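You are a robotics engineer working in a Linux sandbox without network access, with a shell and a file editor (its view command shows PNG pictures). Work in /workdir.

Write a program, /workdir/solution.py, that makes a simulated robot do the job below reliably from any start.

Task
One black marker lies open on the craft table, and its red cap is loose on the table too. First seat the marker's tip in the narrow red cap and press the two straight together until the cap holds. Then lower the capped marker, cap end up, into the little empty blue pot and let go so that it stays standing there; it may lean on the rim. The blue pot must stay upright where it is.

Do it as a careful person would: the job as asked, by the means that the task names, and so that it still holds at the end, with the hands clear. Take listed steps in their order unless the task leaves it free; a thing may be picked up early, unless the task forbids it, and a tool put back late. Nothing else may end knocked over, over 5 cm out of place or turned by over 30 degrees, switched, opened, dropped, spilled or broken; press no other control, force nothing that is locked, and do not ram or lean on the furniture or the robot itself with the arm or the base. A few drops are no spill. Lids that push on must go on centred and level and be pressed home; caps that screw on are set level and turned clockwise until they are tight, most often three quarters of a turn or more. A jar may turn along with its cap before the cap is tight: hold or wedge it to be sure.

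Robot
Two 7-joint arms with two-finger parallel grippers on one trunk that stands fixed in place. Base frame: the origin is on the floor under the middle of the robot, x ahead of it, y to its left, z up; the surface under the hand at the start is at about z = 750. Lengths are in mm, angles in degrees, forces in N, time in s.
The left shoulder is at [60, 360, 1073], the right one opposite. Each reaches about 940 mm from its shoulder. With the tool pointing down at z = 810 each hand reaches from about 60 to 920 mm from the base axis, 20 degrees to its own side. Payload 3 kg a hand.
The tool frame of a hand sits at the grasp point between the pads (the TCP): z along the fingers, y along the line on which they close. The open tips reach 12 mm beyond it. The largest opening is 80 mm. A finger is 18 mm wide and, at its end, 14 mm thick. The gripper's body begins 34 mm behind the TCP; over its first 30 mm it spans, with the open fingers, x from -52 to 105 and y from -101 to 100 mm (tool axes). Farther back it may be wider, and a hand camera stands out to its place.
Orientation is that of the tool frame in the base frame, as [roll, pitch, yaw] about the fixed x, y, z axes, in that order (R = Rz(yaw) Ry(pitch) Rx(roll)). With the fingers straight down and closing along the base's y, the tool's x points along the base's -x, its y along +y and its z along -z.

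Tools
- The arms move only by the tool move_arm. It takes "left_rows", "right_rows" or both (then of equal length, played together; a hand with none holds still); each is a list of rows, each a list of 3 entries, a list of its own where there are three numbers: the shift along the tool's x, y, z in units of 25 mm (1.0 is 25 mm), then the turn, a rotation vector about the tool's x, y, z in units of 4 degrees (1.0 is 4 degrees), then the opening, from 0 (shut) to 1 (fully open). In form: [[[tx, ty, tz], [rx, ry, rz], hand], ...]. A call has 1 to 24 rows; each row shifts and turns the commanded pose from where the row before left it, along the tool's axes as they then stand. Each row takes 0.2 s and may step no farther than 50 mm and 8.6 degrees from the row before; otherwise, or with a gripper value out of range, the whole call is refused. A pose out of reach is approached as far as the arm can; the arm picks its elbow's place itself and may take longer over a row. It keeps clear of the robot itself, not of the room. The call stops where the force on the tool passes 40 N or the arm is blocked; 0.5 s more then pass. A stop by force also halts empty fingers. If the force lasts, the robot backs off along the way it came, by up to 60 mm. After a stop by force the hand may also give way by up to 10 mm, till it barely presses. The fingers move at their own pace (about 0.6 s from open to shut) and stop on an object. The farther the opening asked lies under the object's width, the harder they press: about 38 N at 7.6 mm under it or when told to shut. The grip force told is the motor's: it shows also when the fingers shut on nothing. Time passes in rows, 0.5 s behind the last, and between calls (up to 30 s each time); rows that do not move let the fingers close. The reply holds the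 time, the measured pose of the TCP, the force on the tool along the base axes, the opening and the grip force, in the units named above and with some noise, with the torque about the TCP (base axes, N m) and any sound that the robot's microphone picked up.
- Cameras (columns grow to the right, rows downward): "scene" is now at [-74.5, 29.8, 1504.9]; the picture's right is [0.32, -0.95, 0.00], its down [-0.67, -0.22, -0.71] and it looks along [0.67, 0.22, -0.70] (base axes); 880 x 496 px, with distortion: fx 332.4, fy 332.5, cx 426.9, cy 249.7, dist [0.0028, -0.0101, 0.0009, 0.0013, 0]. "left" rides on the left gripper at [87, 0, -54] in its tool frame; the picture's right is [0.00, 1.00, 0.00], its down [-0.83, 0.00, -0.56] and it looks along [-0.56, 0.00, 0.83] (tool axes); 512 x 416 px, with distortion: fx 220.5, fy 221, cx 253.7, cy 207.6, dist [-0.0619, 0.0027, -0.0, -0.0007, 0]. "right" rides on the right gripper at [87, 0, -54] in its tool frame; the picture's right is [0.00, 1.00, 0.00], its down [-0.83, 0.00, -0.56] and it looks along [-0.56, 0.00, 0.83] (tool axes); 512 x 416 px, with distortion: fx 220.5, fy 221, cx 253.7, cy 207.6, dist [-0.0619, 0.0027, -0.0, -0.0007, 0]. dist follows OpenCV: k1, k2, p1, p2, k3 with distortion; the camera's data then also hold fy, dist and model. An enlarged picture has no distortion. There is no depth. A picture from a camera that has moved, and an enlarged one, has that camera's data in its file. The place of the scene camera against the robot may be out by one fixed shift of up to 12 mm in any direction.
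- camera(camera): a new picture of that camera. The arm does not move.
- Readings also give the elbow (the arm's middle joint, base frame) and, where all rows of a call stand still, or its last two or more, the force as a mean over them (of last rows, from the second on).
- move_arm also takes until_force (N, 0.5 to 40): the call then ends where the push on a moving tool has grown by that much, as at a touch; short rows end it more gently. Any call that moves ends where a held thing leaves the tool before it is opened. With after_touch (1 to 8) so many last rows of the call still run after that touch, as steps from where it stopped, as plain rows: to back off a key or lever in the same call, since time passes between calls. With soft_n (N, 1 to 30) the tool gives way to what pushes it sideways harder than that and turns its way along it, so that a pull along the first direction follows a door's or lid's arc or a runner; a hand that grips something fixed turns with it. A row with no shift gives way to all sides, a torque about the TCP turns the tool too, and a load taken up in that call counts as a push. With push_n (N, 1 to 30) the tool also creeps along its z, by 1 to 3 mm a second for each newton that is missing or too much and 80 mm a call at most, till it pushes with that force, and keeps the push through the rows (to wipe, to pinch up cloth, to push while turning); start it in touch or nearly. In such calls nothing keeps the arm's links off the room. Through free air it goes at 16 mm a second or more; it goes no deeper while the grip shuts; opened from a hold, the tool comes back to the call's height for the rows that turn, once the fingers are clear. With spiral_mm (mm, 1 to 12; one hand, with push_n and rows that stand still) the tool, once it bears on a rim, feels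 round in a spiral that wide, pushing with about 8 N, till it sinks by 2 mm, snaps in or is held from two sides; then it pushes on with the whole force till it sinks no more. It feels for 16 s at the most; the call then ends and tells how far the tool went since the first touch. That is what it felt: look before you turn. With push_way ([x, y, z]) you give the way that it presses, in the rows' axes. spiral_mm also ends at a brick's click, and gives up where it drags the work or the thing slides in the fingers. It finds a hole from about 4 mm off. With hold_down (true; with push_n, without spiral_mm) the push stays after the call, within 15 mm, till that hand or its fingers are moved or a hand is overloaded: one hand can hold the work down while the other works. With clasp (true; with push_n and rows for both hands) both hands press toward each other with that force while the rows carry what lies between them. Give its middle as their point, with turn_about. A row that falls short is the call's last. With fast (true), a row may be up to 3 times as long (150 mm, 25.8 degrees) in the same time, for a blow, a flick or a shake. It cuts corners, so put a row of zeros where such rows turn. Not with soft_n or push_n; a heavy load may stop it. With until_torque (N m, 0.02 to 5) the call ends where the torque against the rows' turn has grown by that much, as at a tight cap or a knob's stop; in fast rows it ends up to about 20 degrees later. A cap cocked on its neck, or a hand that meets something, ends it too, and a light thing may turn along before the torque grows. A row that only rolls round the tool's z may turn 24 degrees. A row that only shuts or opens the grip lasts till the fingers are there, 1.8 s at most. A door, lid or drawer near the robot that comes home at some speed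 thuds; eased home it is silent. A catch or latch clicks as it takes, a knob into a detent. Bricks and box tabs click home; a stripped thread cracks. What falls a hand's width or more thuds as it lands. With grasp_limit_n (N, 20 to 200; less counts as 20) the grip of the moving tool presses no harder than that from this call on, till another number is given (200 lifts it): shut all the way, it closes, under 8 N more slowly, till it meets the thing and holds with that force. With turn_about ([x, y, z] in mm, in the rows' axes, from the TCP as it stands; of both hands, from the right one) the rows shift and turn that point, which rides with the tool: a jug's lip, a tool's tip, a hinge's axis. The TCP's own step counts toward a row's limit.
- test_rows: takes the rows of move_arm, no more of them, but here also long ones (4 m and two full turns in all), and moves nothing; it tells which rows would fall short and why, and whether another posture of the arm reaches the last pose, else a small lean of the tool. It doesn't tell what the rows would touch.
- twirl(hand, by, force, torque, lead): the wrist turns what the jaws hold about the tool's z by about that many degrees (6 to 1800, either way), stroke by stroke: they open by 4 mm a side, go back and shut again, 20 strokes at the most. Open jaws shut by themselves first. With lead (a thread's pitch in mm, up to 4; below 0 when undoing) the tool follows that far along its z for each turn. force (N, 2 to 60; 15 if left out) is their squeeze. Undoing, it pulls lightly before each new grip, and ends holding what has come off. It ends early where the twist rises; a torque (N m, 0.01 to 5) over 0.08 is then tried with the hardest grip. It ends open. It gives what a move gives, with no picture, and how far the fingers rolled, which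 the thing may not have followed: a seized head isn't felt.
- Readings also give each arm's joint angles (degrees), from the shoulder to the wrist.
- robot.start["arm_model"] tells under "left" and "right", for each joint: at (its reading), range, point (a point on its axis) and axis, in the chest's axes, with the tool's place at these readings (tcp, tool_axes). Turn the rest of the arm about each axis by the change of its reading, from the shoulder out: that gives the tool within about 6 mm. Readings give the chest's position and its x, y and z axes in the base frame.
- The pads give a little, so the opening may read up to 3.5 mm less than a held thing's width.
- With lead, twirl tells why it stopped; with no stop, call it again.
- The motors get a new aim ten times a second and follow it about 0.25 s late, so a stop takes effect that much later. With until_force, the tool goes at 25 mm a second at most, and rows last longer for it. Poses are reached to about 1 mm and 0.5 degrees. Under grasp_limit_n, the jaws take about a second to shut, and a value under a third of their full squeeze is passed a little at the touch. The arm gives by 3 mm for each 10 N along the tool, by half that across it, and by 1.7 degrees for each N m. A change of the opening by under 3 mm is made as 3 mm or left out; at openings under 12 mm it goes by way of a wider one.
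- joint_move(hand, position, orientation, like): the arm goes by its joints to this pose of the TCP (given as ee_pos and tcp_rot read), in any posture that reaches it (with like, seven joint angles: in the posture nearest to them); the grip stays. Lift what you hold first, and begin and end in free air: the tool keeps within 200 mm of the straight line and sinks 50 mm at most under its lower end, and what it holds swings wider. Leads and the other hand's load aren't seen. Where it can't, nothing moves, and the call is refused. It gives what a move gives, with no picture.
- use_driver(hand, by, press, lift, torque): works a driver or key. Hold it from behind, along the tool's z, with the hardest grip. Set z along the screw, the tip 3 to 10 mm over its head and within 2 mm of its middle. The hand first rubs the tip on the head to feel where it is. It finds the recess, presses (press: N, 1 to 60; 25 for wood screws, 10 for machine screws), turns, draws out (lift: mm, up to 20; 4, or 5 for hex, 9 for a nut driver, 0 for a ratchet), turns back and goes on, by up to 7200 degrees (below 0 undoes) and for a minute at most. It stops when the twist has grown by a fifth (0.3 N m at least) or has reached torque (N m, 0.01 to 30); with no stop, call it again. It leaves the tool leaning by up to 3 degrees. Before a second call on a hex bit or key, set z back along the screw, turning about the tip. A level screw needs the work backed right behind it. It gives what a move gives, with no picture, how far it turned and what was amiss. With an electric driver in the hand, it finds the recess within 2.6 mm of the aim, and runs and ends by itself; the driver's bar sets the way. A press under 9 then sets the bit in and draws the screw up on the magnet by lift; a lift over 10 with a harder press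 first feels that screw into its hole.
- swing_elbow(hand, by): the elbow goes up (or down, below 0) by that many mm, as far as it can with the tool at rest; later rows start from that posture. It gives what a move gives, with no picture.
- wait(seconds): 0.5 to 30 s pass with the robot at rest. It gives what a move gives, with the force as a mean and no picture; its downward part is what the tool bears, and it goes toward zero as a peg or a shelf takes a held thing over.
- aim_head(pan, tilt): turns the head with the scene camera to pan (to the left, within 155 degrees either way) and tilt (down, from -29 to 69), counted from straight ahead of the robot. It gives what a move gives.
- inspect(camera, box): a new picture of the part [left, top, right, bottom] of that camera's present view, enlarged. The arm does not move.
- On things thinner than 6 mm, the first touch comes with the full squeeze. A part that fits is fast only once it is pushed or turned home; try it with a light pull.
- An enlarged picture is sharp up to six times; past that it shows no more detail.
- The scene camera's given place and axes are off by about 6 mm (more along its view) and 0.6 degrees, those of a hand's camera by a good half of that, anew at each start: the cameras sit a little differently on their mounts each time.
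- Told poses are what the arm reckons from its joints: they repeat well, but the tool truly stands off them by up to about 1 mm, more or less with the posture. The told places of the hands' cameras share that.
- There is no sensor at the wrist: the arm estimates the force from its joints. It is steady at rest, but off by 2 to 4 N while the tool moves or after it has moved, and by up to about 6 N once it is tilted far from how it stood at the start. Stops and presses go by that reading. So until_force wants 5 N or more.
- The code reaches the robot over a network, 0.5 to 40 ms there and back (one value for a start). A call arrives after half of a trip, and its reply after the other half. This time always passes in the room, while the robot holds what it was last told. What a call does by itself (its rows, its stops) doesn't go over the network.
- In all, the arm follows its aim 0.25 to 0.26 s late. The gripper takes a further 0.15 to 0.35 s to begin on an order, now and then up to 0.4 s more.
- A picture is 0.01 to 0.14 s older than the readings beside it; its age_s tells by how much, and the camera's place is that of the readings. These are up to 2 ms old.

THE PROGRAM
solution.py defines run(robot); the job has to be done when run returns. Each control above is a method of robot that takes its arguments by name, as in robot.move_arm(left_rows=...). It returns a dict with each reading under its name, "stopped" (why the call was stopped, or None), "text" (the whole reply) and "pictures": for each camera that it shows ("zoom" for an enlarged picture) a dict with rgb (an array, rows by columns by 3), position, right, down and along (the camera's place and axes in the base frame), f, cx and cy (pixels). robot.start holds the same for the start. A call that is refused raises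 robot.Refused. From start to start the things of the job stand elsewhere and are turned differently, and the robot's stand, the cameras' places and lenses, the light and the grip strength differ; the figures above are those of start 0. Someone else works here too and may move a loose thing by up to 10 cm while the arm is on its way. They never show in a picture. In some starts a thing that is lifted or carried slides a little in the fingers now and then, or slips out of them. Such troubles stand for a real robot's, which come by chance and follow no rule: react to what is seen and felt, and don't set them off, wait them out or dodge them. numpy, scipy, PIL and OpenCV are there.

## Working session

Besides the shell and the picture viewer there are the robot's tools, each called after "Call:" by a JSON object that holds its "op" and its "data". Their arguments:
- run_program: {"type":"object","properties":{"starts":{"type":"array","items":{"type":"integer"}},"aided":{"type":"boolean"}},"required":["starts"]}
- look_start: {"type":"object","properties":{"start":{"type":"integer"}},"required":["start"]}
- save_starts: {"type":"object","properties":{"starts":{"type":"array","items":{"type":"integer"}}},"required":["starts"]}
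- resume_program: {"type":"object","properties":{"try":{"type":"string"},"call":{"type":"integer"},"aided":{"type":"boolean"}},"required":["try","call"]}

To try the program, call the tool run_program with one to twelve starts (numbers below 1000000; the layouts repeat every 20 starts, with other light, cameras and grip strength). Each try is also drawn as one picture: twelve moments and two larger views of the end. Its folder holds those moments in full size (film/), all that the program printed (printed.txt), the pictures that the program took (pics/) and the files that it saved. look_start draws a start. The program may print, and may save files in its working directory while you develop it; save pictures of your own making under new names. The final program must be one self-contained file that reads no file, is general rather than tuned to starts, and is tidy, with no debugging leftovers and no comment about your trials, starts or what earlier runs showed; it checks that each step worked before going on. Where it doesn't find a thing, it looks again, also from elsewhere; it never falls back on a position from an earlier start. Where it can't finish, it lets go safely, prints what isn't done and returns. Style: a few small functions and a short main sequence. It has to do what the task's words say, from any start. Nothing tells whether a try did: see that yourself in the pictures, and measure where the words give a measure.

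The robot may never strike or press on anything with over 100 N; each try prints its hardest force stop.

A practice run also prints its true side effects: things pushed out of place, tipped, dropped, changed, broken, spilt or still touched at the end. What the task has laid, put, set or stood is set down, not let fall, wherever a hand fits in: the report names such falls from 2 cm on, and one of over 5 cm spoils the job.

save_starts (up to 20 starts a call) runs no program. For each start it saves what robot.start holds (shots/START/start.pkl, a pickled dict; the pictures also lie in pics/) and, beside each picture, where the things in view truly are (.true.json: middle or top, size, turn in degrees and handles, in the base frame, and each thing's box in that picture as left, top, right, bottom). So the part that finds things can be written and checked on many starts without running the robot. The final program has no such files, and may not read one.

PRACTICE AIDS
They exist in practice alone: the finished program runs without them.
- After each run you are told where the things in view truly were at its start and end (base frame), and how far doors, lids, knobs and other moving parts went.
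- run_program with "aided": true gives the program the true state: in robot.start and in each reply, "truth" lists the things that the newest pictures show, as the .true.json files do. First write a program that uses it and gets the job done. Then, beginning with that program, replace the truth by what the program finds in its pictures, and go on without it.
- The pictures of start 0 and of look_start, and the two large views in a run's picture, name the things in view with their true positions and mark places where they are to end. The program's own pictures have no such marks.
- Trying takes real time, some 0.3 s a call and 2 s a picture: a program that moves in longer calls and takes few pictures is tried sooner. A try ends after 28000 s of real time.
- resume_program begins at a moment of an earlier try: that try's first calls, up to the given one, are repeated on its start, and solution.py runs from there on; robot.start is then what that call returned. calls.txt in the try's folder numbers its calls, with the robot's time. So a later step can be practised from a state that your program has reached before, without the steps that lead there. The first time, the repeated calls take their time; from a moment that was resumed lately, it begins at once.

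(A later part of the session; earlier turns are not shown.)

Call:
{"op": "run_program", "data": {"starts": [110,111,112,113,114,115,116,117,118,119]}}

```text
start 110: the program ran to its end; ended at 130 s after 91 calls; force stops 0; side effects: none; picture: runs/027_start110/film.png
truly, at the start (base frame, mm): red marker middle [520.0, 57.0, 756.0], turned 180.0 degrees; painted mini pot middle [597.0, -270.0, 770.0], turned -101.0 degrees; red marker cap middle [518.0, 150.0, 770.0], turned 180.0 degrees; lemon yellow marker cap middle [780.0, 243.0, 838.0], turned -175.0 degrees; statice sprig middle [741.0, 149.0, 793.0], turned 180.0 degrees; small cotton boll middle [737.0, 159.0, 788.0], turned 180.0 degrees; bunny tail middle [754.0, 173.0, 799.0], turned 180.0 degrees; grey marker cap middle [793.0, 214.0, 845.0], turned -116.0 degrees; cotton boll middle [748.0, 187.0, 791.0], turned 180.0 degrees; white marker cap middle [788.0, 269.0, 839.0], turned 165.0 degrees; seed head middle [756.0, 146.0, 794.0], turned 180.0 degrees; straw flower middle [770.0, 154.0, 799.0], turned 180.0 degrees; royal blue marker cap middle [816.0, 236.0, 858.0], turned 3.0 degrees; mint marker cap middle [806.0, 198.0, 842.0], turned -126.0 degrees; lilac marker cap middle [820.0, 223.0, 858.0], turned 160.0 degrees; paper blossom middle [775.0, 191.0, 793.0], turned 180.0 degrees
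truly, at the end (base frame, mm): red marker middle [597.0, -249.0, 802.0], turned 92.0 degrees; painted mini pot middle [597.0, -270.0, 770.0], turned -101.0 degrees; red marker cap middle [596.0, -225.0, 843.0], turned -90.0 degrees; clay-filled pot middle [779.0, 417.0, 770.0], turned 30.0 degrees; clay-filled pot middle [800.0, 492.0, 770.0], turned 180.0 degrees; foam brush middle [807.0, 578.0, 763.0], turned -164.0 degrees; foam brush middle [827.0, 553.0, 765.0], turned -179.0 degrees; foam brush middle [829.0, 565.0, 756.0], turned 161.0 degrees; statice sprig middle [741.0, 149.0, 793.0], turned 180.0 degrees; seed head middle [756.0, 146.0, 794.0], turned 180.0 degrees; glitter tube middle [844.0, 663.0, 758.0], turned -57.0 degrees; clay-filled pot middle [853.0, 432.0, 770.0], turned -40.0 degrees; white marker cap middle [788.0, 269.0, 839.0], turned 165.0 degrees; steel dish middle [842.0, 670.0, 756.0], turned 180.0 degrees; sequin sachet middle [828.0, 687.0, 760.0], turned 177.0 degrees; small cotton boll middle [737.0, 159.0, 788.0], turned 180.0 degrees
The capped marker stands in the blue pot.

start 111: the program ran to its end; ended at 131 s after 93 calls; force stops 0; side effects: none; picture: runs/027_start111/film.png
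truly, at the start (base frame, mm): red marker middle [470.0, 107.0, 756.0], turned 180.0 degrees; painted mini pot middle [580.0, -126.0, 770.0], turned -120.0 degrees; lemon yellow marker cap middle [730.0, 293.0, 838.0], turned -175.0 degrees; white marker cap middle [738.0, 319.0, 839.0], turned 165.0 degrees; grey marker cap middle [743.0, 264.0, 845.0], turned -116.0 degrees; royal blue marker cap middle [766.0, 286.0, 858.0], turned 3.0 degrees; lilac marker cap middle [770.0, 274.0, 858.0], turned 160.0 degrees; ivory marker cap middle [778.0, 296.0, 857.0], turned 30.0 degrees; pale pink marker cap middle [762.0, 336.0, 840.0], turned 7.0 degrees; mint marker cap middle [756.0, 248.0, 842.0], turned -126.0 degrees; bunny tail middle [704.0, 223.0, 799.0], turned 180.0 degrees; cotton boll middle [698.0, 237.0, 791.0], turned 180.0 degrees; violet marker cap middle [791.0, 277.0, 849.0], turned -38.0 degrees; petrol marker cap middle [783.0, 345.0, 839.0], turned 38.0 degrees; statice sprig middle [691.0, 199.0, 793.0], turned 180.0 degrees; salmon marker cap middle [791.0, 261.0, 848.0], turned -87.0 degrees
truly, at the end (base frame, mm): red marker middle [581.0, -105.0, 802.0], turned 97.0 degrees; painted mini pot middle [580.0, -126.0, 770.0], turned -120.0 degrees; red marker cap middle [581.0, -81.0, 843.0], turned -91.0 degrees; clay-filled pot middle [729.0, 467.0, 770.0], turned 30.0 degrees; clay-filled pot middle [750.0, 542.0, 770.0], turned 180.0 degrees; statice sprig middle [691.0, 199.0, 793.0], turned 180.0 degrees; seed head middle [706.0, 196.0, 794.0], turned 180.0 degrees; straw flower middle [720.0, 204.0, 799.0], turned 180.0 degrees; small cotton boll middle [687.0, 209.0, 788.0], turned 180.0 degrees; white marker cap middle [738.0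, 319.0, 839.0], turned 165.0 degrees; bunny tail middle [704.0, 223.0, 799.0], turned 180.0 degrees; foam brush middle [757.0, 628.0, 763.0], turned -164.0 degrees; pale pink marker cap middle [762.0, 336.0, 840.0], turned 7.0 degrees; dried flower pot middle [712.0, 212.0, 770.0], turned 180.0 degrees; foam brush middle [777.0, 603.0, 765.0], turned -179.0 degrees; lemon yellow marker cap middle [730.0, 293.0, 838.0], turned -175.0 degrees
The capped marker stands in the blue pot.

start 112: the program ran to its end; ended at 134 s after 97 calls; force stops 0; side effects: none; picture: runs/027_start112/film.png
truly, at the start (base frame, mm): red marker middle [420.0, 57.0, 756.0], turned 180.0 degrees; painted mini pot middle [607.0, -198.0, 770.0], turned -4.0 degrees; lemon yellow marker cap middle [680.0, 243.0, 838.0], turned -175.0 degrees; grey marker cap middle [693.0, 214.0, 845.0], turned -116.0 degrees; white marker cap middle [688.0, 269.0, 839.0], turned 165.0 degrees; royal blue marker cap middle [716.0, 236.0, 858.0], turned 3.0 degrees; bunny tail middle [654.0, 173.0, 799.0], turned 180.0 degrees; statice sprig middle [641.0, 149.0, 793.0], turned 180.0 degrees; mint marker cap middle [706.0, 198.0, 842.0], turned -126.0 degrees; lilac marker cap middle [720.0, 224.0, 858.0], turned 160.0 degrees; small cotton boll middle [637.0, 159.0, 788.0], turned 180.0 degrees; cotton boll middle [648.0, 187.0, 791.0], turned 180.0 degrees; straw flower middle [670.0, 154.0, 799.0], turned 180.0 degrees; red marker cap middle [418.0, 150.0, 770.0], turned 180.0 degrees; ivory marker cap middle [728.0, 246.0, 857.0], turned 30.0 degrees; seed head middle [656.0, 146.0, 794.0], turned 180.0 degrees
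truly, at the end (base frame, mm): red marker middle [606.0, -177.0, 802.0], turned 90.0 degrees; painted mini pot middle [607.0, -198.0, 770.0], turned -4.0 degrees; red marker cap middle [606.0, -153.0, 843.0], turned -88.0 degrees; sponge middle [575.0, 740.0, 766.0]; clay-filled pot middle [700.0, 492.0, 770.0], turned 180.0 degrees; clay-filled pot middle [679.0, 417.0, 770.0], turned 30.0 degrees; foam brush middle [707.0, 578.0, 763.0], turned -164.0 degrees; foam brush middle [727.0, 553.0, 765.0], turned -179.0 degrees; foam brush middle [729.0, 565.0, 756.0], turned 161.0 degrees; seed head middle [656.0, 146.0, 794.0], turned 180.0 degrees; clay-filled pot middle [753.0, 432.0, 770.0], turned -40.0 degrees; statice sprig middle [641.0, 149.0, 793.0], turned 180.0 degrees; clay-filled pot middle [775.0, 507.0, 771.0], turned -110.0 degrees; straw flower middle [670.0, 154.0, 799.0], turned 180.0 degrees; steel dish middle [742.0, 670.0, 756.0], turned 180.0 degrees; small cotton boll middle [637.0, 159.0, 788.0], turned 180.0 degrees
The capped marker stands in the blue pot.

start 113: the program ran to its end; ended at 135 s after 93 calls; force stops 0; side effects: none; picture: runs/027_start113/film.png
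truly, at the start (base frame, mm): red marker middle [470.0, 57.0, 756.0], turned 180.0 degrees; painted mini pot middle [701.0, -167.0, 770.0], turned -35.0 degrees; grey marker cap middle [743.0, 214.0, 845.0], turned -116.0 degrees; lemon yellow marker cap middle [730.0, 243.0, 838.0], turned -175.0 degrees; royal blue marker cap middle [766.0, 236.0, 858.0], turned 3.0 degrees; lilac marker cap middle [770.0, 224.0, 858.0], turned 160.0 degrees; white marker cap middle [738.0, 269.0, 839.0], turned 165.0 degrees; mint marker cap middle [756.0, 198.0, 842.0], turned -126.0 degrees; ivory marker cap middle [778.0, 246.0, 857.0], turned 30.0 degrees; pale pink marker cap middle [762.0, 286.0, 840.0], turned 7.0 degrees; violet marker cap middle [791.0, 227.0, 849.0], turned -38.0 degrees; salmon marker cap middle [791.0, 211.0, 848.0], turned -87.0 degrees; bunny tail middle [704.0, 173.0, 799.0], turned 180.0 degrees; straw flower middle [720.0, 154.0, 799.0], turned 180.0 degrees; statice sprig middle [691.0, 149.0, 793.0], turned 180.0 degrees; cotton boll middle [698.0, 187.0, 791.0], turned 180.0 degrees
truly, at the end (base frame, mm): red marker middle [703.0, -147.0, 802.0], turned 86.0 degrees; painted mini pot middle [702.0, -169.0, 770.0], turned -35.0 degrees; red marker cap middle [701.0, -123.0, 843.0], turned -93.0 degrees; sponge middle [625.0, 740.0, 766.0]; seed head middle [706.0, 146.0, 794.0], turned 180.0 degrees; straw flower middle [720.0, 154.0, 799.0], turned 180.0 degrees; statice sprig middle [691.0, 149.0, 793.0], turned 180.0 degrees; label sheet middle [862.0, 63.0, 758.0], turned 179.0 degrees; clay-filled pot middle [750.0, 492.0, 770.0], turned 180.0 degrees; clay-filled pot middle [729.0, 417.0, 770.0], turned 30.0 degrees; berry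 sprig middle [727.0, 165.0, 795.0], turned 180.0 degrees; small cotton boll middle [687.0, 159.0, 788.0], turned 180.0 degrees; flat-back gem middle [689.0, 133.0, 752.0], turned 180.0 degrees; bunny tail middle [704.0, 173.0, 799.0], turned 180.0 degrees; dried flower pot middle [712.0, 162.0, 770.0], turned 180.0 degrees; mint marker cap middle [756.0, 198.0, 842.0], turned -126.0 degrees
The capped marker stands in the blue pot.

start 114: the program ran to its end; ended at 129 s after 93 calls; force stops 0; side effects: none; picture: runs/027_start114/film.png
truly, at the start (base frame, mm): red marker middle [420.0, 57.0, 756.0], turned 180.0 degrees; painted mini pot middle [494.0, -168.0, 770.0], turned -54.0 degrees; royal blue marker cap middle [716.0, 236.0, 858.0], turned 3.0 degrees; lemon yellow marker cap middle [680.0, 243.0, 838.0], turned -175.0 degrees; grey marker cap middle [693.0, 214.0, 845.0], turned -116.0 degrees; lilac marker cap middle [720.0, 224.0, 858.0], turned 160.0 degrees; white marker cap middle [688.0, 269.0, 839.0], turned 165.0 degrees; ivory marker cap middle [728.0, 246.0, 857.0], turned 30.0 degrees; pale pink marker cap middle [712.0, 286.0, 840.0], turned 7.0 degrees; mint marker cap middle [706.0, 198.0, 842.0], turned -126.0 degrees; violet marker cap middle [741.0, 227.0, 849.0], turned -38.0 degrees; salmon marker cap middle [741.0, 211.0, 848.0], turned -87.0 degrees; petrol marker cap middle [733.0, 295.0, 839.0], turned 38.0 degrees; grass green marker cap middle [765.0, 264.0, 857.0], turned 144.0 degrees; lime marker cap middle [763.0, 231.0, 850.0], turned -23.0 degrees; golden yellow marker cap middle [758.0, 196.0, 847.0], turned -67.0 degrees
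truly, at the end (base frame, mm): red marker middle [494.0, -149.0, 802.0], turned 83.0 degrees; painted mini pot middle [494.0, -170.0, 770.0], turned -54.0 degrees; red marker cap middle [493.0, -124.0, 843.0], turned -90.0 degrees; sponge middle [575.0, 740.0, 766.0]; clay-filled pot middle [700.0, 492.0, 770.0], turned 180.0 degrees; clay-filled pot middle [679.0, 417.0, 770.0], turned 30.0 degrees; foam brush middle [707.0, 578.0, 763.0], turned -164.0 degrees; foam brush middle [727.0, 553.0, 765.0], turned -179.0 degrees; foam brush middle [729.0, 565.0, 756.0], turned 161.0 degrees; clay-filled pot middle [753.0, 432.0, 770.0], turned -40.0 degrees; glitter tube middle [744.0, 663.0, 758.0], turned -57.0 degrees; clay-filled pot middle [775.0, 507.0, 771.0], turned -110.0 degrees; statice sprig middle [641.0, 149.0, 793.0], turned 180.0 degrees; steel dish middle [742.0, 670.0, 756.0], turned 180.0 degrees; seed head middle [656.0, 146.0, 794.0], turned 180.0 degrees; small cotton boll middle [637.0, 159.0, 788.0], turned 180.0 degrees
The capped marker stands in the blue pot.

start 115: the program ran to its end; ended at 130 s after 93 calls; force stops 0; side effects: none; picture: runs/027_start115/film.png
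truly, at the start (base frame, mm): red marker middle [420.0, 107.0, 756.0], turned 180.0 degrees; painted mini pot middle [501.0, -251.0, 770.0], turned 90.0 degrees; lemon yellow marker cap middle [680.0, 293.0, 838.0], turned -175.0 degrees; grey marker cap middle [693.0, 264.0, 845.0], turned -116.0 degrees; royal blue marker cap middle [716.0, 286.0, 858.0], turned 3.0 degrees; white marker cap middle [688.0, 319.0, 839.0], turned 165.0 degrees; lilac marker cap middle [720.0, 274.0, 858.0], turned 160.0 degrees; mint marker cap middle [706.0, 248.0, 842.0], turned -126.0 degrees; bunny tail middle [654.0, 223.0, 799.0], turned 180.0 degrees; ivory marker cap middle [728.0, 296.0, 857.0], turned 30.0 degrees; statice sprig middle [641.0, 199.0, 793.0], turned 180.0 degrees; cotton boll middle [648.0, 237.0, 791.0], turned 180.0 degrees; small cotton boll middle [637.0, 209.0, 788.0], turned 180.0 degrees; straw flower middle [670.0, 204.0, 799.0], turned 180.0 degrees; pale pink marker cap middle [712.0, 336.0, 840.0], turned 7.0 degrees; seed head middle [656.0, 196.0, 794.0], turned 180.0 degrees
truly, at the end (base frame, mm): red marker middle [504.0, -231.0, 803.0], turned 82.0 degrees; painted mini pot middle [502.0, -253.0, 770.0], turned 90.0 degrees; red marker cap middle [503.0, -208.0, 843.0], turned -96.0 degrees; clay-filled pot middle [679.0, 467.0, 770.0], turned 30.0 degrees; clay-filled pot middle [700.0, 542.0, 770.0], turned 180.0 degrees; sponge middle [575.0, 790.0, 766.0]; foam brush middle [707.0, 628.0, 763.0], turned -164.0 degrees; white marker cap middle [688.0, 319.0, 839.0], turned 165.0 degrees; foam brush middle [727.0, 603.0, 765.0], turned -179.0 degrees; clay-filled pot middle [753.0, 482.0, 770.0], turned -40.0 degrees; pale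 pink marker cap middle [712.0, 336.0, 840.0], turned 7.0 degrees; foam brush middle [730.0, 615.0, 756.0], turned 161.0 degrees; lemon yellow marker cap middle [680.0, 293.0, 838.0], turned -175.0 degrees; glitter tube middle [730.0, 397.0, 758.0], turned -167.0 degrees; steel dish middle [729.0, 398.0, 756.0], turned 180.0 degrees; petrol marker cap middle [733.0, 345.0, 839.0], turned 38.0 degrees
The capped marker stands in the blue pot.

start 116: the program ran to its end; ended at 130 s after 91 calls; force stops 0; side effects: none; picture: runs/027_start116/film.png
truly, at the start (base frame, mm): red marker middle [520.0, 7.0, 756.0], turned -180.0 degrees; painted mini pot middle [655.0, -370.0, 770.0], turned 59.0 degrees; red marker cap middle [518.0, 100.0, 770.0], turned 180.0 degrees; lemon yellow marker cap middle [780.0, 193.0, 838.0], turned -175.0 degrees; grey marker cap middle [793.0, 164.0, 845.0], turned -116.0 degrees; white marker cap middle [787.0, 219.0, 839.0], turned 165.0 degrees; royal blue marker cap middle [815.0, 186.0, 858.0], turned 3.0 degrees; bunny tail middle [754.0, 123.0, 799.0], turned -180.0 degrees; statice sprig middle [741.0, 99.0, 793.0], turned 180.0 degrees; cotton boll middle [748.0, 138.0, 791.0], turned -180.0 degrees; lilac marker cap middle [819.0, 174.0, 858.0], turned 160.0 degrees; mint marker cap middle [806.0, 148.0, 842.0], turned -126.0 degrees; small cotton boll middle [737.0, 109.0, 788.0], turned 180.0 degrees; pale pink marker cap middle [811.0, 236.0, 840.0], turned 7.0 degrees; ivory marker cap middle [828.0, 197.0, 857.0], turned 30.0 degrees; straw flower middle [770.0, 104.0, 799.0], turned -180.0 degrees
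truly, at the end (base frame, mm): red marker middle [656.0, -348.0, 802.0], turned 85.0 degrees; painted mini pot middle [655.0, -370.0, 770.0], turned 59.0 degrees; red marker cap middle [655.0, -324.0, 843.0], turned -96.0 degrees; sponge middle [675.0, 690.0, 766.0]; clay-filled pot middle [800.0, 442.0, 770.0], turned 180.0 degrees; clay-filled pot middle [778.0, 368.0, 770.0], turned 30.0 degrees; foam brush middle [807.0, 528.0, 763.0], turned -163.0 degrees; foam brush middle [826.0, 503.0, 765.0], turned -179.0 degrees; sequin sachet middle [828.0, 637.0, 760.0], turned 177.0 degrees; glitter tube middle [844.0, 613.0, 758.0], turned -57.0 degrees; steel dish middle [842.0, 621.0, 756.0], turned 180.0 degrees; foam brush middle [829.0, 515.0, 756.0], turned 161.0 degrees
The capped marker stands in the blue pot.

start 117: the program ran to its end; ended at 131 s after 90 calls; force stops 0; side effects: none; picture: runs/027_start117/film.png
truly, at the start (base frame, mm): red marker middle [470.0, 57.0, 756.0], turned 180.0 degrees; painted mini pot middle [506.0, -378.0, 770.0], turned 73.0 degrees; lemon yellow marker cap middle [730.0, 243.0, 838.0], turned -175.0 degrees; grey marker cap middle [743.0, 214.0, 845.0], turned -116.0 degrees; royal blue marker cap middle [766.0, 236.0, 858.0], turned 3.0 degrees; white marker cap middle [738.0, 269.0, 839.0], turned 165.0 degrees; lilac marker cap middle [770.0, 224.0, 858.0], turned 160.0 degrees; mint marker cap middle [756.0, 198.0, 842.0], turned -126.0 degrees; ivory marker cap middle [778.0, 246.0, 857.0], turned 30.0 degrees; pale pink marker cap middle [762.0, 286.0, 840.0], turned 7.0 degrees; bunny tail middle [704.0, 173.0, 799.0], turned 180.0 degrees; violet marker cap middle [791.0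, 227.0, 849.0], turned -38.0 degrees; salmon marker cap middle [791.0, 211.0, 848.0], turned -87.0 degrees; cotton boll middle [698.0, 187.0, 791.0], turned 180.0 degrees; statice sprig middle [691.0, 149.0, 793.0], turned 180.0 degrees; straw flower middle [720.0, 154.0, 799.0], turned 180.0 degrees
truly, at the end (base frame, mm): red marker middle [505.0, -358.0, 802.0], turned 87.0 degrees; painted mini pot middle [506.0, -379.0, 770.0], turned 73.0 degrees; red marker cap middle [505.0, -334.0, 843.0], turned -90.0 degrees; clay-filled pot middle [750.0, 492.0, 770.0], turned 180.0 degrees; clay-filled pot middle [729.0, 417.0, 770.0], turned 30.0 degrees; foam brush middle [757.0, 578.0, 763.0], turned -164.0 degrees; stopper middle [773.0, 655.0, 760.0], turned -57.0 degrees; foam brush middle [777.0, 553.0, 765.0], turned -179.0 degrees; foam brush middle [779.0, 565.0, 756.0], turned 161.0 degrees; clay-filled pot middle [803.0, 432.0, 770.0], turned -40.0 degrees; glitter tube middle [794.0, 663.0, 758.0], turned -57.0 degrees; steel dish middle [792.0, 670.0, 756.0], turned 180.0 degrees; sequin sachet middle [778.0, 687.0, 760.0], turned 177.0 degrees; clay-filled pot middle [825.0, 507.0, 771.0], turned -110.0 degrees; white marker cap middle [738.0, 269.0, 839.0], turned 165.0 degrees; pale pink marker cap middle [762.0, 286.0, 840.0], turned 7.0 degrees
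The capped marker stands in the blue pot.

start 118: the program ran to its end; ended at 131 s after 90 calls; force stops 0; side effects: none; picture: runs/027_start118/film.png
truly, at the start (base frame, mm): red marker middle [420.0, 57.0, 756.0], turned 180.0 degrees; painted mini pot middle [568.0, -263.0, 770.0], turned 143.0 degrees; grey marker cap middle [693.0, 214.0, 845.0], turned -116.0 degrees; lemon yellow marker cap middle [680.0, 243.0, 838.0], turned -175.0 degrees; statice sprig middle [641.0, 149.0, 793.0], turned 180.0 degrees; bunny tail middle [654.0, 173.0, 799.0], turned 180.0 degrees; mint marker cap middle [706.0, 198.0, 842.0], turned -126.0 degrees; royal blue marker cap middle [716.0, 236.0, 858.0], turned 3.0 degrees; small cotton boll middle [637.0, 159.0, 788.0], turned 180.0 degrees; straw flower middle [670.0, 154.0, 799.0], turned 180.0 degrees; lilac marker cap middle [720.0, 224.0, 858.0], turned 160.0 degrees; seed head middle [656.0, 146.0, 794.0], turned 180.0 degrees; cotton boll middle [648.0, 187.0, 791.0], turned 180.0 degrees; white marker cap middle [688.0, 269.0, 839.0], turned 165.0 degrees; ivory marker cap middle [728.0, 246.0, 857.0], turned 30.0 degrees; berry sprig middle [677.0, 165.0, 795.0], turned 180.0 degrees
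truly, at the end (base frame, mm): red marker middle [570.0, -242.0, 802.0], turned 83.0 degrees; painted mini pot middle [568.0, -264.0, 770.0], turned 143.0 degrees; red marker cap middle [570.0, -218.0, 843.0], turned -94.0 degrees; sponge middle [575.0, 740.0, 766.0]; clay-filled pot middle [700.0, 492.0, 770.0], turned 180.0 degrees; clay-filled pot middle [679.0, 417.0, 770.0], turned 30.0 degrees; foam brush middle [707.0, 578.0, 763.0], turned -164.0 degrees; foam brush middle [727.0, 553.0, 765.0], turned -179.0 degrees; foam brush middle [729.0, 565.0, 756.0], turned 161.0 degrees; clay-filled pot middle [753.0, 432.0, 770.0], turned -40.0 degrees; glitter tube middle [744.0, 663.0, 758.0], turned -57.0 degrees; clay-filled pot middle [775.0, 507.0, 771.0], turned -110.0 degrees; steel dish middle [742.0, 670.0, 756.0], turned 180.0 degrees; sequin sachet middle [728.0, 687.0, 760.0], turned 177.0 degrees; white marker cap middle [688.0, 269.0, 839.0], turned 165.0 degrees; pale pink marker cap middle [712.0, 286.0, 840.0], turned 7.0 degrees
The capped marker stands in the blue pot.

start 119: the program ran to its end; ended at 136 s after 97 calls; force stops 0; side effects: none; picture: runs/027_start119/film.png
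truly, at the start (base frame, mm): red marker middle [420.0, 7.0, 756.0], turned -180.0 degrees; painted mini pot middle [407.0, -377.0, 770.0], turned 38.0 degrees; grey marker cap middle [693.0, 164.0, 845.0], turned -116.0 degrees; lemon yellow marker cap middle [680.0, 193.0, 838.0], turned -175.0 degrees; royal blue marker cap middle [715.0, 186.0, 858.0], turned 3.0 degrees; mint marker cap middle [706.0, 148.0, 842.0], turned -126.0 degrees; lilac marker cap middle [719.0, 174.0, 858.0], turned 160.0 degrees; white marker cap middle [687.0, 219.0, 839.0], turned 165.0 degrees; bunny tail middle [654.0, 123.0, 799.0], turned -180.0 degrees; statice sprig middle [641.0, 99.0, 793.0], turned 180.0 degrees; ivory marker cap middle [728.0, 197.0, 857.0], turned 30.0 degrees; straw flower middle [670.0, 104.0, 799.0], turned -180.0 degrees; small cotton boll middle [637.0, 109.0, 788.0], turned 180.0 degrees; seed head middle [656.0, 96.0, 794.0], turned 180.0 degrees; cotton boll middle [648.0, 138.0, 791.0], turned -180.0 degrees; salmon marker cap middle [741.0, 161.0, 848.0], turned -87.0 degrees
truly, at the end (base frame, mm): red marker middle [411.0, -357.0, 803.0], turned 96.0 degrees; painted mini pot middle [407.0, -378.0, 770.0], turned 37.0 degrees; red marker cap middle [410.0, -334.0, 844.0], turned -90.0 degrees; clay-filled pot middle [700.0, 442.0, 770.0], turned 180.0 degrees; clay-filled pot middle [678.0, 368.0, 770.0], turned 30.0 degrees; foam brush middle [726.0, 503.0, 765.0], turned -179.0 degrees; foam brush middle [729.0, 515.0, 756.0], turned 161.0 degrees; clay-filled pot middle [775.0, 457.0, 771.0], turned -110.0 degrees; clay-filled pot middle [753.0, 382.0, 770.0], turned -40.0 degrees; glitter tube middle [730.0, 297.0, 758.0], turned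 -167.0 degrees; steel dish middle [729.0, 298.0, 756.0], turned -180.0 degrees; white marker cap middle [687.0, 219.0, 839.0], turned 165.0 degrees; pale pink marker cap middle [711.0, 236.0, 840.0], turned 7.0 degrees; petrol marker cap middle [733.0, 245.0, 839.0], turned 38.0 degrees; lemon yellow marker cap middle [680.0, 193.0, 838.0], turned -175.0 degrees; petrol marker middle [717.0, 222.0, 802.0], turned 38.0 degrees
The capped marker stands in the blue pot.
```

Call:
{"op": "run_program", "data": {"starts": [1,2,9,13,16,41,79]}}

```text
start 1: the program ran to its end; ended at 128 s after 88 calls; force stops 0; side effects: none; picture: runs/028_start1/film.png
truly, at the start (base frame, mm): red marker middle [470.0, 7.0, 756.0], turned -180.0 degrees; painted mini pot middle [503.0, -348.0, 770.0], turned 85.0 degrees; royal blue marker cap middle [765.0, 186.0, 858.0], turned 3.0 degrees; lemon yellow marker cap middle [730.0, 193.0, 838.0], turned -175.0 degrees; grey marker cap middle [743.0, 164.0, 845.0], turned -116.0 degrees; lilac marker cap middle [769.0, 174.0, 858.0], turned 160.0 degrees; white marker cap middle [737.0, 219.0, 839.0], turned 165.0 degrees; ivory marker cap middle [778.0, 197.0, 857.0], turned 30.0 degrees; mint marker cap middle [756.0, 148.0, 842.0], turned -126.0 degrees; pale pink marker cap middle [761.0, 236.0, 840.0], turned 7.0 degrees; violet marker cap middle [791.0, 178.0, 849.0], turned -38.0 degrees; salmon marker cap middle [791.0, 161.0, 848.0], turned -87.0 degrees; petrol marker cap middle [783.0, 245.0, 839.0], turned 38.0 degrees; grass green marker cap middle [815.0, 214.0, 857.0], turned 144.0 degrees; lime marker cap middle [813.0, 181.0, 850.0], turned -23.0 degrees; bunny tail middle [704.0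, 123.0, 799.0], turned -180.0 degrees
truly, at the end (base frame, mm): red marker middle [504.0, -328.0, 802.0], turned 91.0 degrees; painted mini pot middle [503.0, -349.0, 770.0], turned 86.0 degrees; red marker cap middle [504.0, -304.0, 842.0], turned -90.0 degrees; sponge middle [625.0, 690.0, 766.0]; clay-filled pot middle [750.0, 442.0, 770.0], turned 180.0 degrees; clay-filled pot middle [728.0, 368.0, 770.0], turned 30.0 degrees; stopper middle [772.0, 605.0, 760.0], turned -57.0 degrees; foam brush middle [757.0, 528.0, 763.0], turned -163.0 degrees; foam brush middle [776.0, 503.0, 765.0], turned -179.0 degrees; glitter tube middle [794.0, 613.0, 758.0], turned -57.0 degrees; sequin sachet middle [778.0, 637.0, 760.0], turned 177.0 degrees; foam brush middle [779.0, 515.0, 756.0], turned 161.0 degrees; steel dish middle [792.0, 621.0, 756.0], turned 180.0 degrees; clay-filled pot middle [825.0, 457.0, 771.0], turned -110.0 degrees; clay-filled pot middle [803.0, 382.0, 770.0], turned -40.0 degrees; glitter tube middle [780.0, 297.0, 758.0], turned -167.0 degrees
The capped marker stands in the blue pot.

start 2: the program ran to its end; ended at 129 s after 90 calls; force stops 0; side effects: none; picture: runs/028_start2/film.png
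truly, at the start (base frame, mm): red marker middle [520.0, 107.0, 756.0], turned 180.0 degrees; painted mini pot middle [634.0, -211.0, 770.0], turned 152.0 degrees; lemon yellow marker cap middle [780.0, 293.0, 838.0], turned -175.0 degrees; grey marker cap middle [793.0, 264.0, 845.0], turned -116.0 degrees; white marker cap middle [788.0, 319.0, 839.0], turned 165.0 degrees; royal blue marker cap middle [816.0, 286.0, 858.0], turned 3.0 degrees; bunny tail middle [754.0, 223.0, 799.0], turned 180.0 degrees; mint marker cap middle [806.0, 248.0, 842.0], turned -126.0 degrees; statice sprig middle [741.0, 199.0, 793.0], turned 180.0 degrees; lilac marker cap middle [820.0, 273.0, 858.0], turned 160.0 degrees; cotton boll middle [748.0, 237.0, 791.0], turned 180.0 degrees; small cotton boll middle [737.0, 209.0, 788.0], turned 180.0 degrees; straw flower middle [770.0, 204.0, 799.0], turned 180.0 degrees; ivory marker cap middle [828.0, 296.0, 857.0], turned 30.0 degrees; red marker cap middle [518.0, 200.0, 770.0], turned 180.0 degrees; seed head middle [756.0, 196.0, 794.0], turned 180.0 degrees
truly, at the end (base frame, mm): red marker middle [635.0, -192.0, 802.0], turned 83.0 degrees; painted mini pot middle [634.0, -214.0, 770.0], turned 153.0 degrees; red marker cap middle [635.0, -168.0, 842.0], turned -93.0 degrees; clay-filled pot middle [779.0, 467.0, 770.0], turned 30.0 degrees; clay-filled pot middle [800.0, 542.0, 770.0], turned 180.0 degrees; white marker cap middle [788.0, 319.0, 839.0], turned 165.0 degrees; foam brush middle [807.0, 628.0, 763.0], turned -164.0 degrees; statice sprig middle [741.0, 199.0, 793.0], turned 180.0 degrees; lemon yellow marker cap middle [780.0, 293.0, 838.0], turned -175.0 degrees; seed head middle [756.0, 196.0, 794.0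], turned 180.0 degrees; pale pink marker cap middle [812.0, 336.0, 840.0], turned 7.0 degrees; foam brush middle [827.0, 603.0, 765.0], turned -179.0 degrees; straw flower middle [770.0, 204.0, 799.0], turned 180.0 degrees; clay-filled pot middle [853.0, 482.0, 770.0], turned -40.0 degrees; small cotton boll middle [737.0, 209.0, 788.0], turned 180.0 degrees; foam brush middle [830.0, 615.0, 756.0], turned 161.0 degrees
The capped marker stands in the blue pot.

start 9: the program ran to its end; ended at 131 s after 94 calls; force stops 0; side effects: none; picture: runs/028_start9/film.png
truly, at the start (base frame, mm): red marker middle [520.0, 57.0, 756.0], turned 180.0 degrees; painted mini pot middle [491.0, -238.0, 770.0], turned -160.0 degrees; lemon yellow marker cap middle [780.0, 243.0, 838.0], turned -175.0 degrees; red marker cap middle [518.0, 150.0, 770.0], turned 180.0 degrees; grey marker cap middle [793.0, 214.0, 845.0], turned -116.0 degrees; white marker cap middle [788.0, 269.0, 839.0], turned 165.0 degrees; royal blue marker cap middle [816.0, 236.0, 858.0], turned 3.0 degrees; lilac marker cap middle [820.0, 223.0, 858.0], turned 160.0 degrees; mint marker cap middle [806.0, 198.0, 842.0], turned -126.0 degrees; ivory marker cap middle [828.0, 246.0, 857.0], turned 30.0 degrees; bunny tail middle [754.0, 173.0, 799.0], turned 180.0 degrees; statice sprig middle [741.0, 149.0, 793.0], turned 180.0 degrees; pale pink marker cap middle [812.0, 286.0, 840.0], turned 7.0 degrees; cotton boll middle [748.0, 187.0, 791.0], turned 180.0 degrees; small cotton boll middle [737.0, 159.0, 788.0], turned 180.0 degrees; straw flower middle [770.0, 154.0, 799.0], turned 180.0 degrees
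truly, at the end (base frame, mm): red marker middle [493.0, -217.0, 802.0], turned 92.0 degrees; painted mini pot middle [491.0, -238.0, 770.0], turned -160.0 degrees; red marker cap middle [493.0, -193.0, 843.0], turned -90.0 degrees; clay-filled pot middle [779.0, 417.0, 770.0], turned 30.0 degrees; clay-filled pot middle [800.0, 492.0, 770.0], turned 180.0 degrees; foam brush middle [807.0, 578.0, 763.0], turned -164.0 degrees; foam brush middle [827.0, 553.0, 765.0], turned -179.0 degrees; foam brush middle [829.0, 565.0, 756.0], turned 161.0 degrees; white marker cap middle [788.0, 269.0, 839.0], turned 165.0 degrees; clay-filled pot middle [853.0, 432.0, 770.0], turned -40.0 degrees; glitter tube middle [844.0, 663.0, 758.0], turned -57.0 degrees; steel dish middle [842.0, 670.0, 756.0], turned 180.0 degrees; sequin sachet middle [828.0, 687.0, 760.0], turned 177.0 degrees; pale pink marker cap middle [812.0, 286.0, 840.0], turned 7.0 degrees; clay-filled pot middle [875.0, 507.0, 771.0], turned -110.0 degrees; lemon yellow marker cap middle [780.0, 243.0, 838.0], turned -175.0 degrees
The capped marker stands in the blue pot.

start 13: the program ran to its end; ended at 137 s after 97 calls; force stops 0; side effects: none; picture: runs/028_start13/film.png
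truly, at the start (base frame, mm): red marker middle [470.0, 57.0, 756.0], turned 180.0 degrees; painted mini pot middle [701.0, -167.0, 770.0], turned -35.0 degrees; lemon yellow marker cap middle [730.0, 243.0, 838.0], turned -175.0 degrees; white marker cap middle [738.0, 269.0, 839.0], turned 165.0 degrees; grey marker cap middle [743.0, 214.0, 845.0], turned -116.0 degrees; royal blue marker cap middle [766.0, 236.0, 858.0], turned 3.0 degrees; lilac marker cap middle [770.0, 224.0, 858.0], turned 160.0 degrees; pale pink marker cap middle [762.0, 286.0, 840.0], turned 7.0 degrees; ivory marker cap middle [778.0, 246.0, 857.0], turned 30.0 degrees; mint marker cap middle [756.0, 198.0, 842.0], turned -126.0 degrees; bunny tail middle [704.0, 173.0, 799.0], turned 180.0 degrees; petrol marker cap middle [783.0, 295.0, 839.0], turned 38.0 degrees; cotton boll middle [698.0, 187.0, 791.0], turned 180.0 degrees; violet marker cap middle [791.0, 227.0, 849.0], turned -38.0 degrees; salmon marker cap middle [791.0, 211.0, 848.0], turned -87.0 degrees; statice sprig middle [691.0, 149.0, 793.0], turned 180.0 degrees
truly, at the end (base frame, mm): red marker middle [700.0, -146.0, 802.0], turned 82.0 degrees; painted mini pot middle [701.0, -168.0, 770.0], turned -35.0 degrees; red marker cap middle [700.0, -122.0, 843.0], turned -90.0 degrees; sponge middle [625.0, 740.0, 766.0]; seed head middle [706.0, 146.0, 794.0], turned 180.0 degrees; straw flower middle [720.0, 154.0, 799.0], turned 180.0 degrees; statice sprig middle [691.0, 149.0, 793.0], turned 180.0 degrees; label sheet middle [862.0, 63.0, 758.0], turned 179.0 degrees; clay-filled pot middle [750.0, 492.0, 770.0], turned 180.0 degrees; clay-filled pot middle [729.0, 417.0, 770.0], turned 30.0 degrees; small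 cotton boll middle [687.0, 159.0, 788.0], turned 180.0 degrees; berry sprig middle [727.0, 165.0, 795.0], turned 180.0 degrees; flat-back gem middle [689.0, 133.0, 752.0], turned 180.0 degrees; bunny tail middle [704.0, 173.0, 799.0], turned 180.0 degrees; dried flower pot middle [712.0, 162.0, 770.0], turned 180.0 degrees; mint marker cap middle [756.0, 198.0, 842.0], turned -126.0 degrees
The capped marker stands in the blue pot.

start 16: the program ran to its end; ended at 136 s after 94 calls; force stops 0; side effects: none; picture: runs/028_start16/film.png
truly, at the start (base frame, mm): red marker middle [520.0, 7.0, 756.0], turned -180.0 degrees; painted mini pot middle [655.0, -370.0, 770.0], turned 59.0 degrees; red marker cap middle [518.0, 100.0, 770.0], turned 180.0 degrees; statice sprig middle [741.0, 99.0, 793.0], turned 180.0 degrees; small cotton boll middle [737.0, 109.0, 788.0], turned 180.0 degrees; bunny tail middle [754.0, 123.0, 799.0], turned -180.0 degrees; grey marker cap middle [793.0, 164.0, 845.0], turned -116.0 degrees; lemon yellow marker cap middle [780.0, 193.0, 838.0], turned -175.0 degrees; seed head middle [756.0, 96.0, 794.0], turned 180.0 degrees; straw flower middle [770.0, 104.0, 799.0], turned -180.0 degrees; cotton boll middle [748.0, 138.0, 791.0], turned -180.0 degrees; mint marker cap middle [806.0, 148.0, 842.0], turned -126.0 degrees; royal blue marker cap middle [815.0, 186.0, 858.0], turned 3.0 degrees; lilac marker cap middle [819.0, 174.0, 858.0], turned 160.0 degrees; white marker cap middle [787.0, 219.0, 839.0], turned 165.0 degrees; berry sprig middle [777.0, 115.0, 795.0], turned 180.0 degrees
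truly, at the end (base frame, mm): red marker middle [657.0, -351.0, 802.0], turned 71.0 degrees; painted mini pot middle [656.0, -372.0, 770.0], turned 58.0 degrees; red marker cap middle [657.0, -326.0, 842.0], turned -103.0 degrees; clay-filled pot middle [800.0, 442.0, 770.0], turned 180.0 degrees; clay-filled pot middle [778.0, 368.0, 770.0], turned 30.0 degrees; foam brush middle [807.0, 528.0, 763.0], turned -163.0 degrees; foam brush middle [826.0, 503.0, 765.0], turned -179.0 degrees; sequin sachet middle [828.0, 637.0, 760.0], turned 177.0 degrees; glitter tube middle [844.0, 613.0, 758.0], turned -57.0 degrees; steel dish middle [842.0, 621.0, 756.0], turned 180.0 degrees; foam brush middle [829.0, 515.0, 756.0], turned 161.0 degrees
The capped marker stands in the blue pot.

start 41: the program ran to its end; ended at 129 s after 94 calls; force stops 0; side effects: none; picture: runs/028_start41/film.png
truly, at the start (base frame, mm): red marker middle [470.0, 7.0, 756.0], turned -180.0 degrees; painted mini pot middle [503.0, -348.0, 770.0], turned 85.0 degrees; red marker cap middle [468.0, 100.0, 770.0], turned 180.0 degrees; statice sprig middle [691.0, 99.0, 793.0], turned 180.0 degrees; small cotton boll middle [687.0, 109.0, 788.0], turned 180.0 degrees; bunny tail middle [704.0, 123.0, 799.0], turned -180.0 degrees; seed head middle [706.0, 96.0, 794.0], turned 180.0 degrees; straw flower middle [720.0, 104.0, 799.0], turned -180.0 degrees; cotton boll middle [698.0, 138.0, 791.0], turned -180.0 degrees; grey marker cap middle [743.0, 164.0, 845.0], turned -116.0 degrees; lemon yellow marker cap middle [730.0, 193.0, 838.0], turned -175.0 degrees; berry sprig middle [727.0, 115.0, 795.0], turned 180.0 degrees; mint marker cap middle [756.0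, 148.0, 842.0], turned -126.0 degrees; paper blossom middle [725.0, 141.0, 793.0], turned 180.0 degrees; dried flower pot middle [712.0, 112.0, 770.0], turned 180.0 degrees; royal blue marker cap middle [765.0, 186.0, 858.0], turned 3.0 degrees
truly, at the end (base frame, mm): red marker middle [504.0, -326.0, 802.0], turned 86.0 degrees; painted mini pot middle [503.0, -348.0, 770.0], turned 85.0 degrees; red marker cap middle [504.0, -302.0, 843.0], turned -90.0 degrees; sponge middle [625.0, 690.0, 766.0]; clay-filled pot middle [750.0, 442.0, 770.0], turned 180.0 degrees; clay-filled pot middle [728.0, 368.0, 770.0], turned 30.0 degrees; white paint jar middle [630.0, 820.0, 775.0], turned -90.0 degrees; foam brush middle [757.0, 528.0, 763.0], turned -163.0 degrees; foam brush middle [776.0, 503.0, 765.0], turned -179.0 degrees; glitter tube middle [794.0, 613.0, 758.0], turned -57.0 degrees; sequin sachet middle [778.0, 637.0, 760.0], turned 177.0 degrees; foam brush middle [779.0, 515.0, 756.0], turned 161.0 degrees; steel dish middle [792.0, 621.0, 756.0], turned 180.0 degrees; clay-filled pot middle [825.0, 457.0, 771.0], turned -110.0 degrees; clay-filled pot middle [803.0, 382.0, 770.0], turned -40.0 degrees; pink paint jar lid middle [630.0, 900.0, 797.0], turned -90.0 degrees
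The capped marker stands in the blue pot.

start 79: the program ran to its end; ended at 129 s after 88 calls; force stops 0; side effects: none; picture: runs/028_start79/film.png
truly, at the start (base frame, mm): red marker middle [420.0, 7.0, 756.0], turned 180.0 degrees; painted mini pot middle [407.0, -377.0, 770.0], turned 38.0 degrees; red marker cap middle [418.0, 100.0, 770.0], turned 180.0 degrees; statice sprig middle [641.0, 99.0, 793.0], turned 180.0 degrees; small cotton boll middle [637.0, 109.0, 788.0], turned 180.0 degrees; bunny tail middle [654.0, 123.0, 799.0], turned 180.0 degrees; seed head middle [656.0, 96.0, 794.0], turned 180.0 degrees; straw flower middle [670.0, 104.0, 799.0], turned 180.0 degrees; cotton boll middle [648.0, 137.0, 791.0], turned 180.0 degrees; grey marker cap middle [693.0, 164.0, 845.0], turned -116.0 degrees; lemon yellow marker cap middle [680.0, 193.0, 838.0], turned -175.0 degrees; mint marker cap middle [706.0, 148.0, 842.0], turned -126.0 degrees; berry sprig middle [677.0, 115.0, 795.0], turned 180.0 degrees; paper blossom middle [675.0, 141.0, 793.0], turned 180.0 degrees; royal blue marker cap middle [716.0, 186.0, 858.0], turned 3.0 degrees; dried flower pot middle [662.0, 112.0, 770.0], turned 180.0 degrees
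truly, at the end (base frame, mm): red marker middle [410.0, -357.0, 803.0], turned 88.0 degrees; painted mini pot middle [408.0, -378.0, 770.0], turned 38.0 degrees; red marker cap middle [409.0, -334.0, 844.0], turned -90.0 degrees; clay-filled pot middle [700.0, 442.0, 770.0], turned 180.0 degrees; foam brush middle [707.0, 528.0, 763.0], turned -164.0 degrees; clay-filled pot middle [679.0, 367.0, 770.0], turned 30.0 degrees; foam brush middle [727.0, 503.0, 765.0], turned -179.0 degrees; foam brush middle [729.0, 515.0, 756.0], turned 161.0 degrees; clay-filled pot middle [775.0, 457.0, 771.0], turned -110.0 degrees; clay-filled pot middle [753.0, 382.0, 770.0], turned -40.0 degrees; glitter tube middle [730.0, 297.0, 758.0], turned -167.0 degrees; steel dish middle [729.0, 298.0, 756.0], turned 180.0 degrees; white marker cap middle [687.0, 219.0, 839.0], turned 165.0 degrees; pale pink marker cap middle [712.0, 236.0, 840.0], turned 7.0 degrees; petrol marker cap middle [733.0, 245.0, 839.0], turned 38.0 degrees; lemon yellow marker cap middle [680.0, 193.0, 838.0], turned -175.0 degrees
The capped marker stands in the blue pot.
```

```bash
cd /workdir; cmp solution.py dev/clean_v26.py && echo same
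```

```text
same
```

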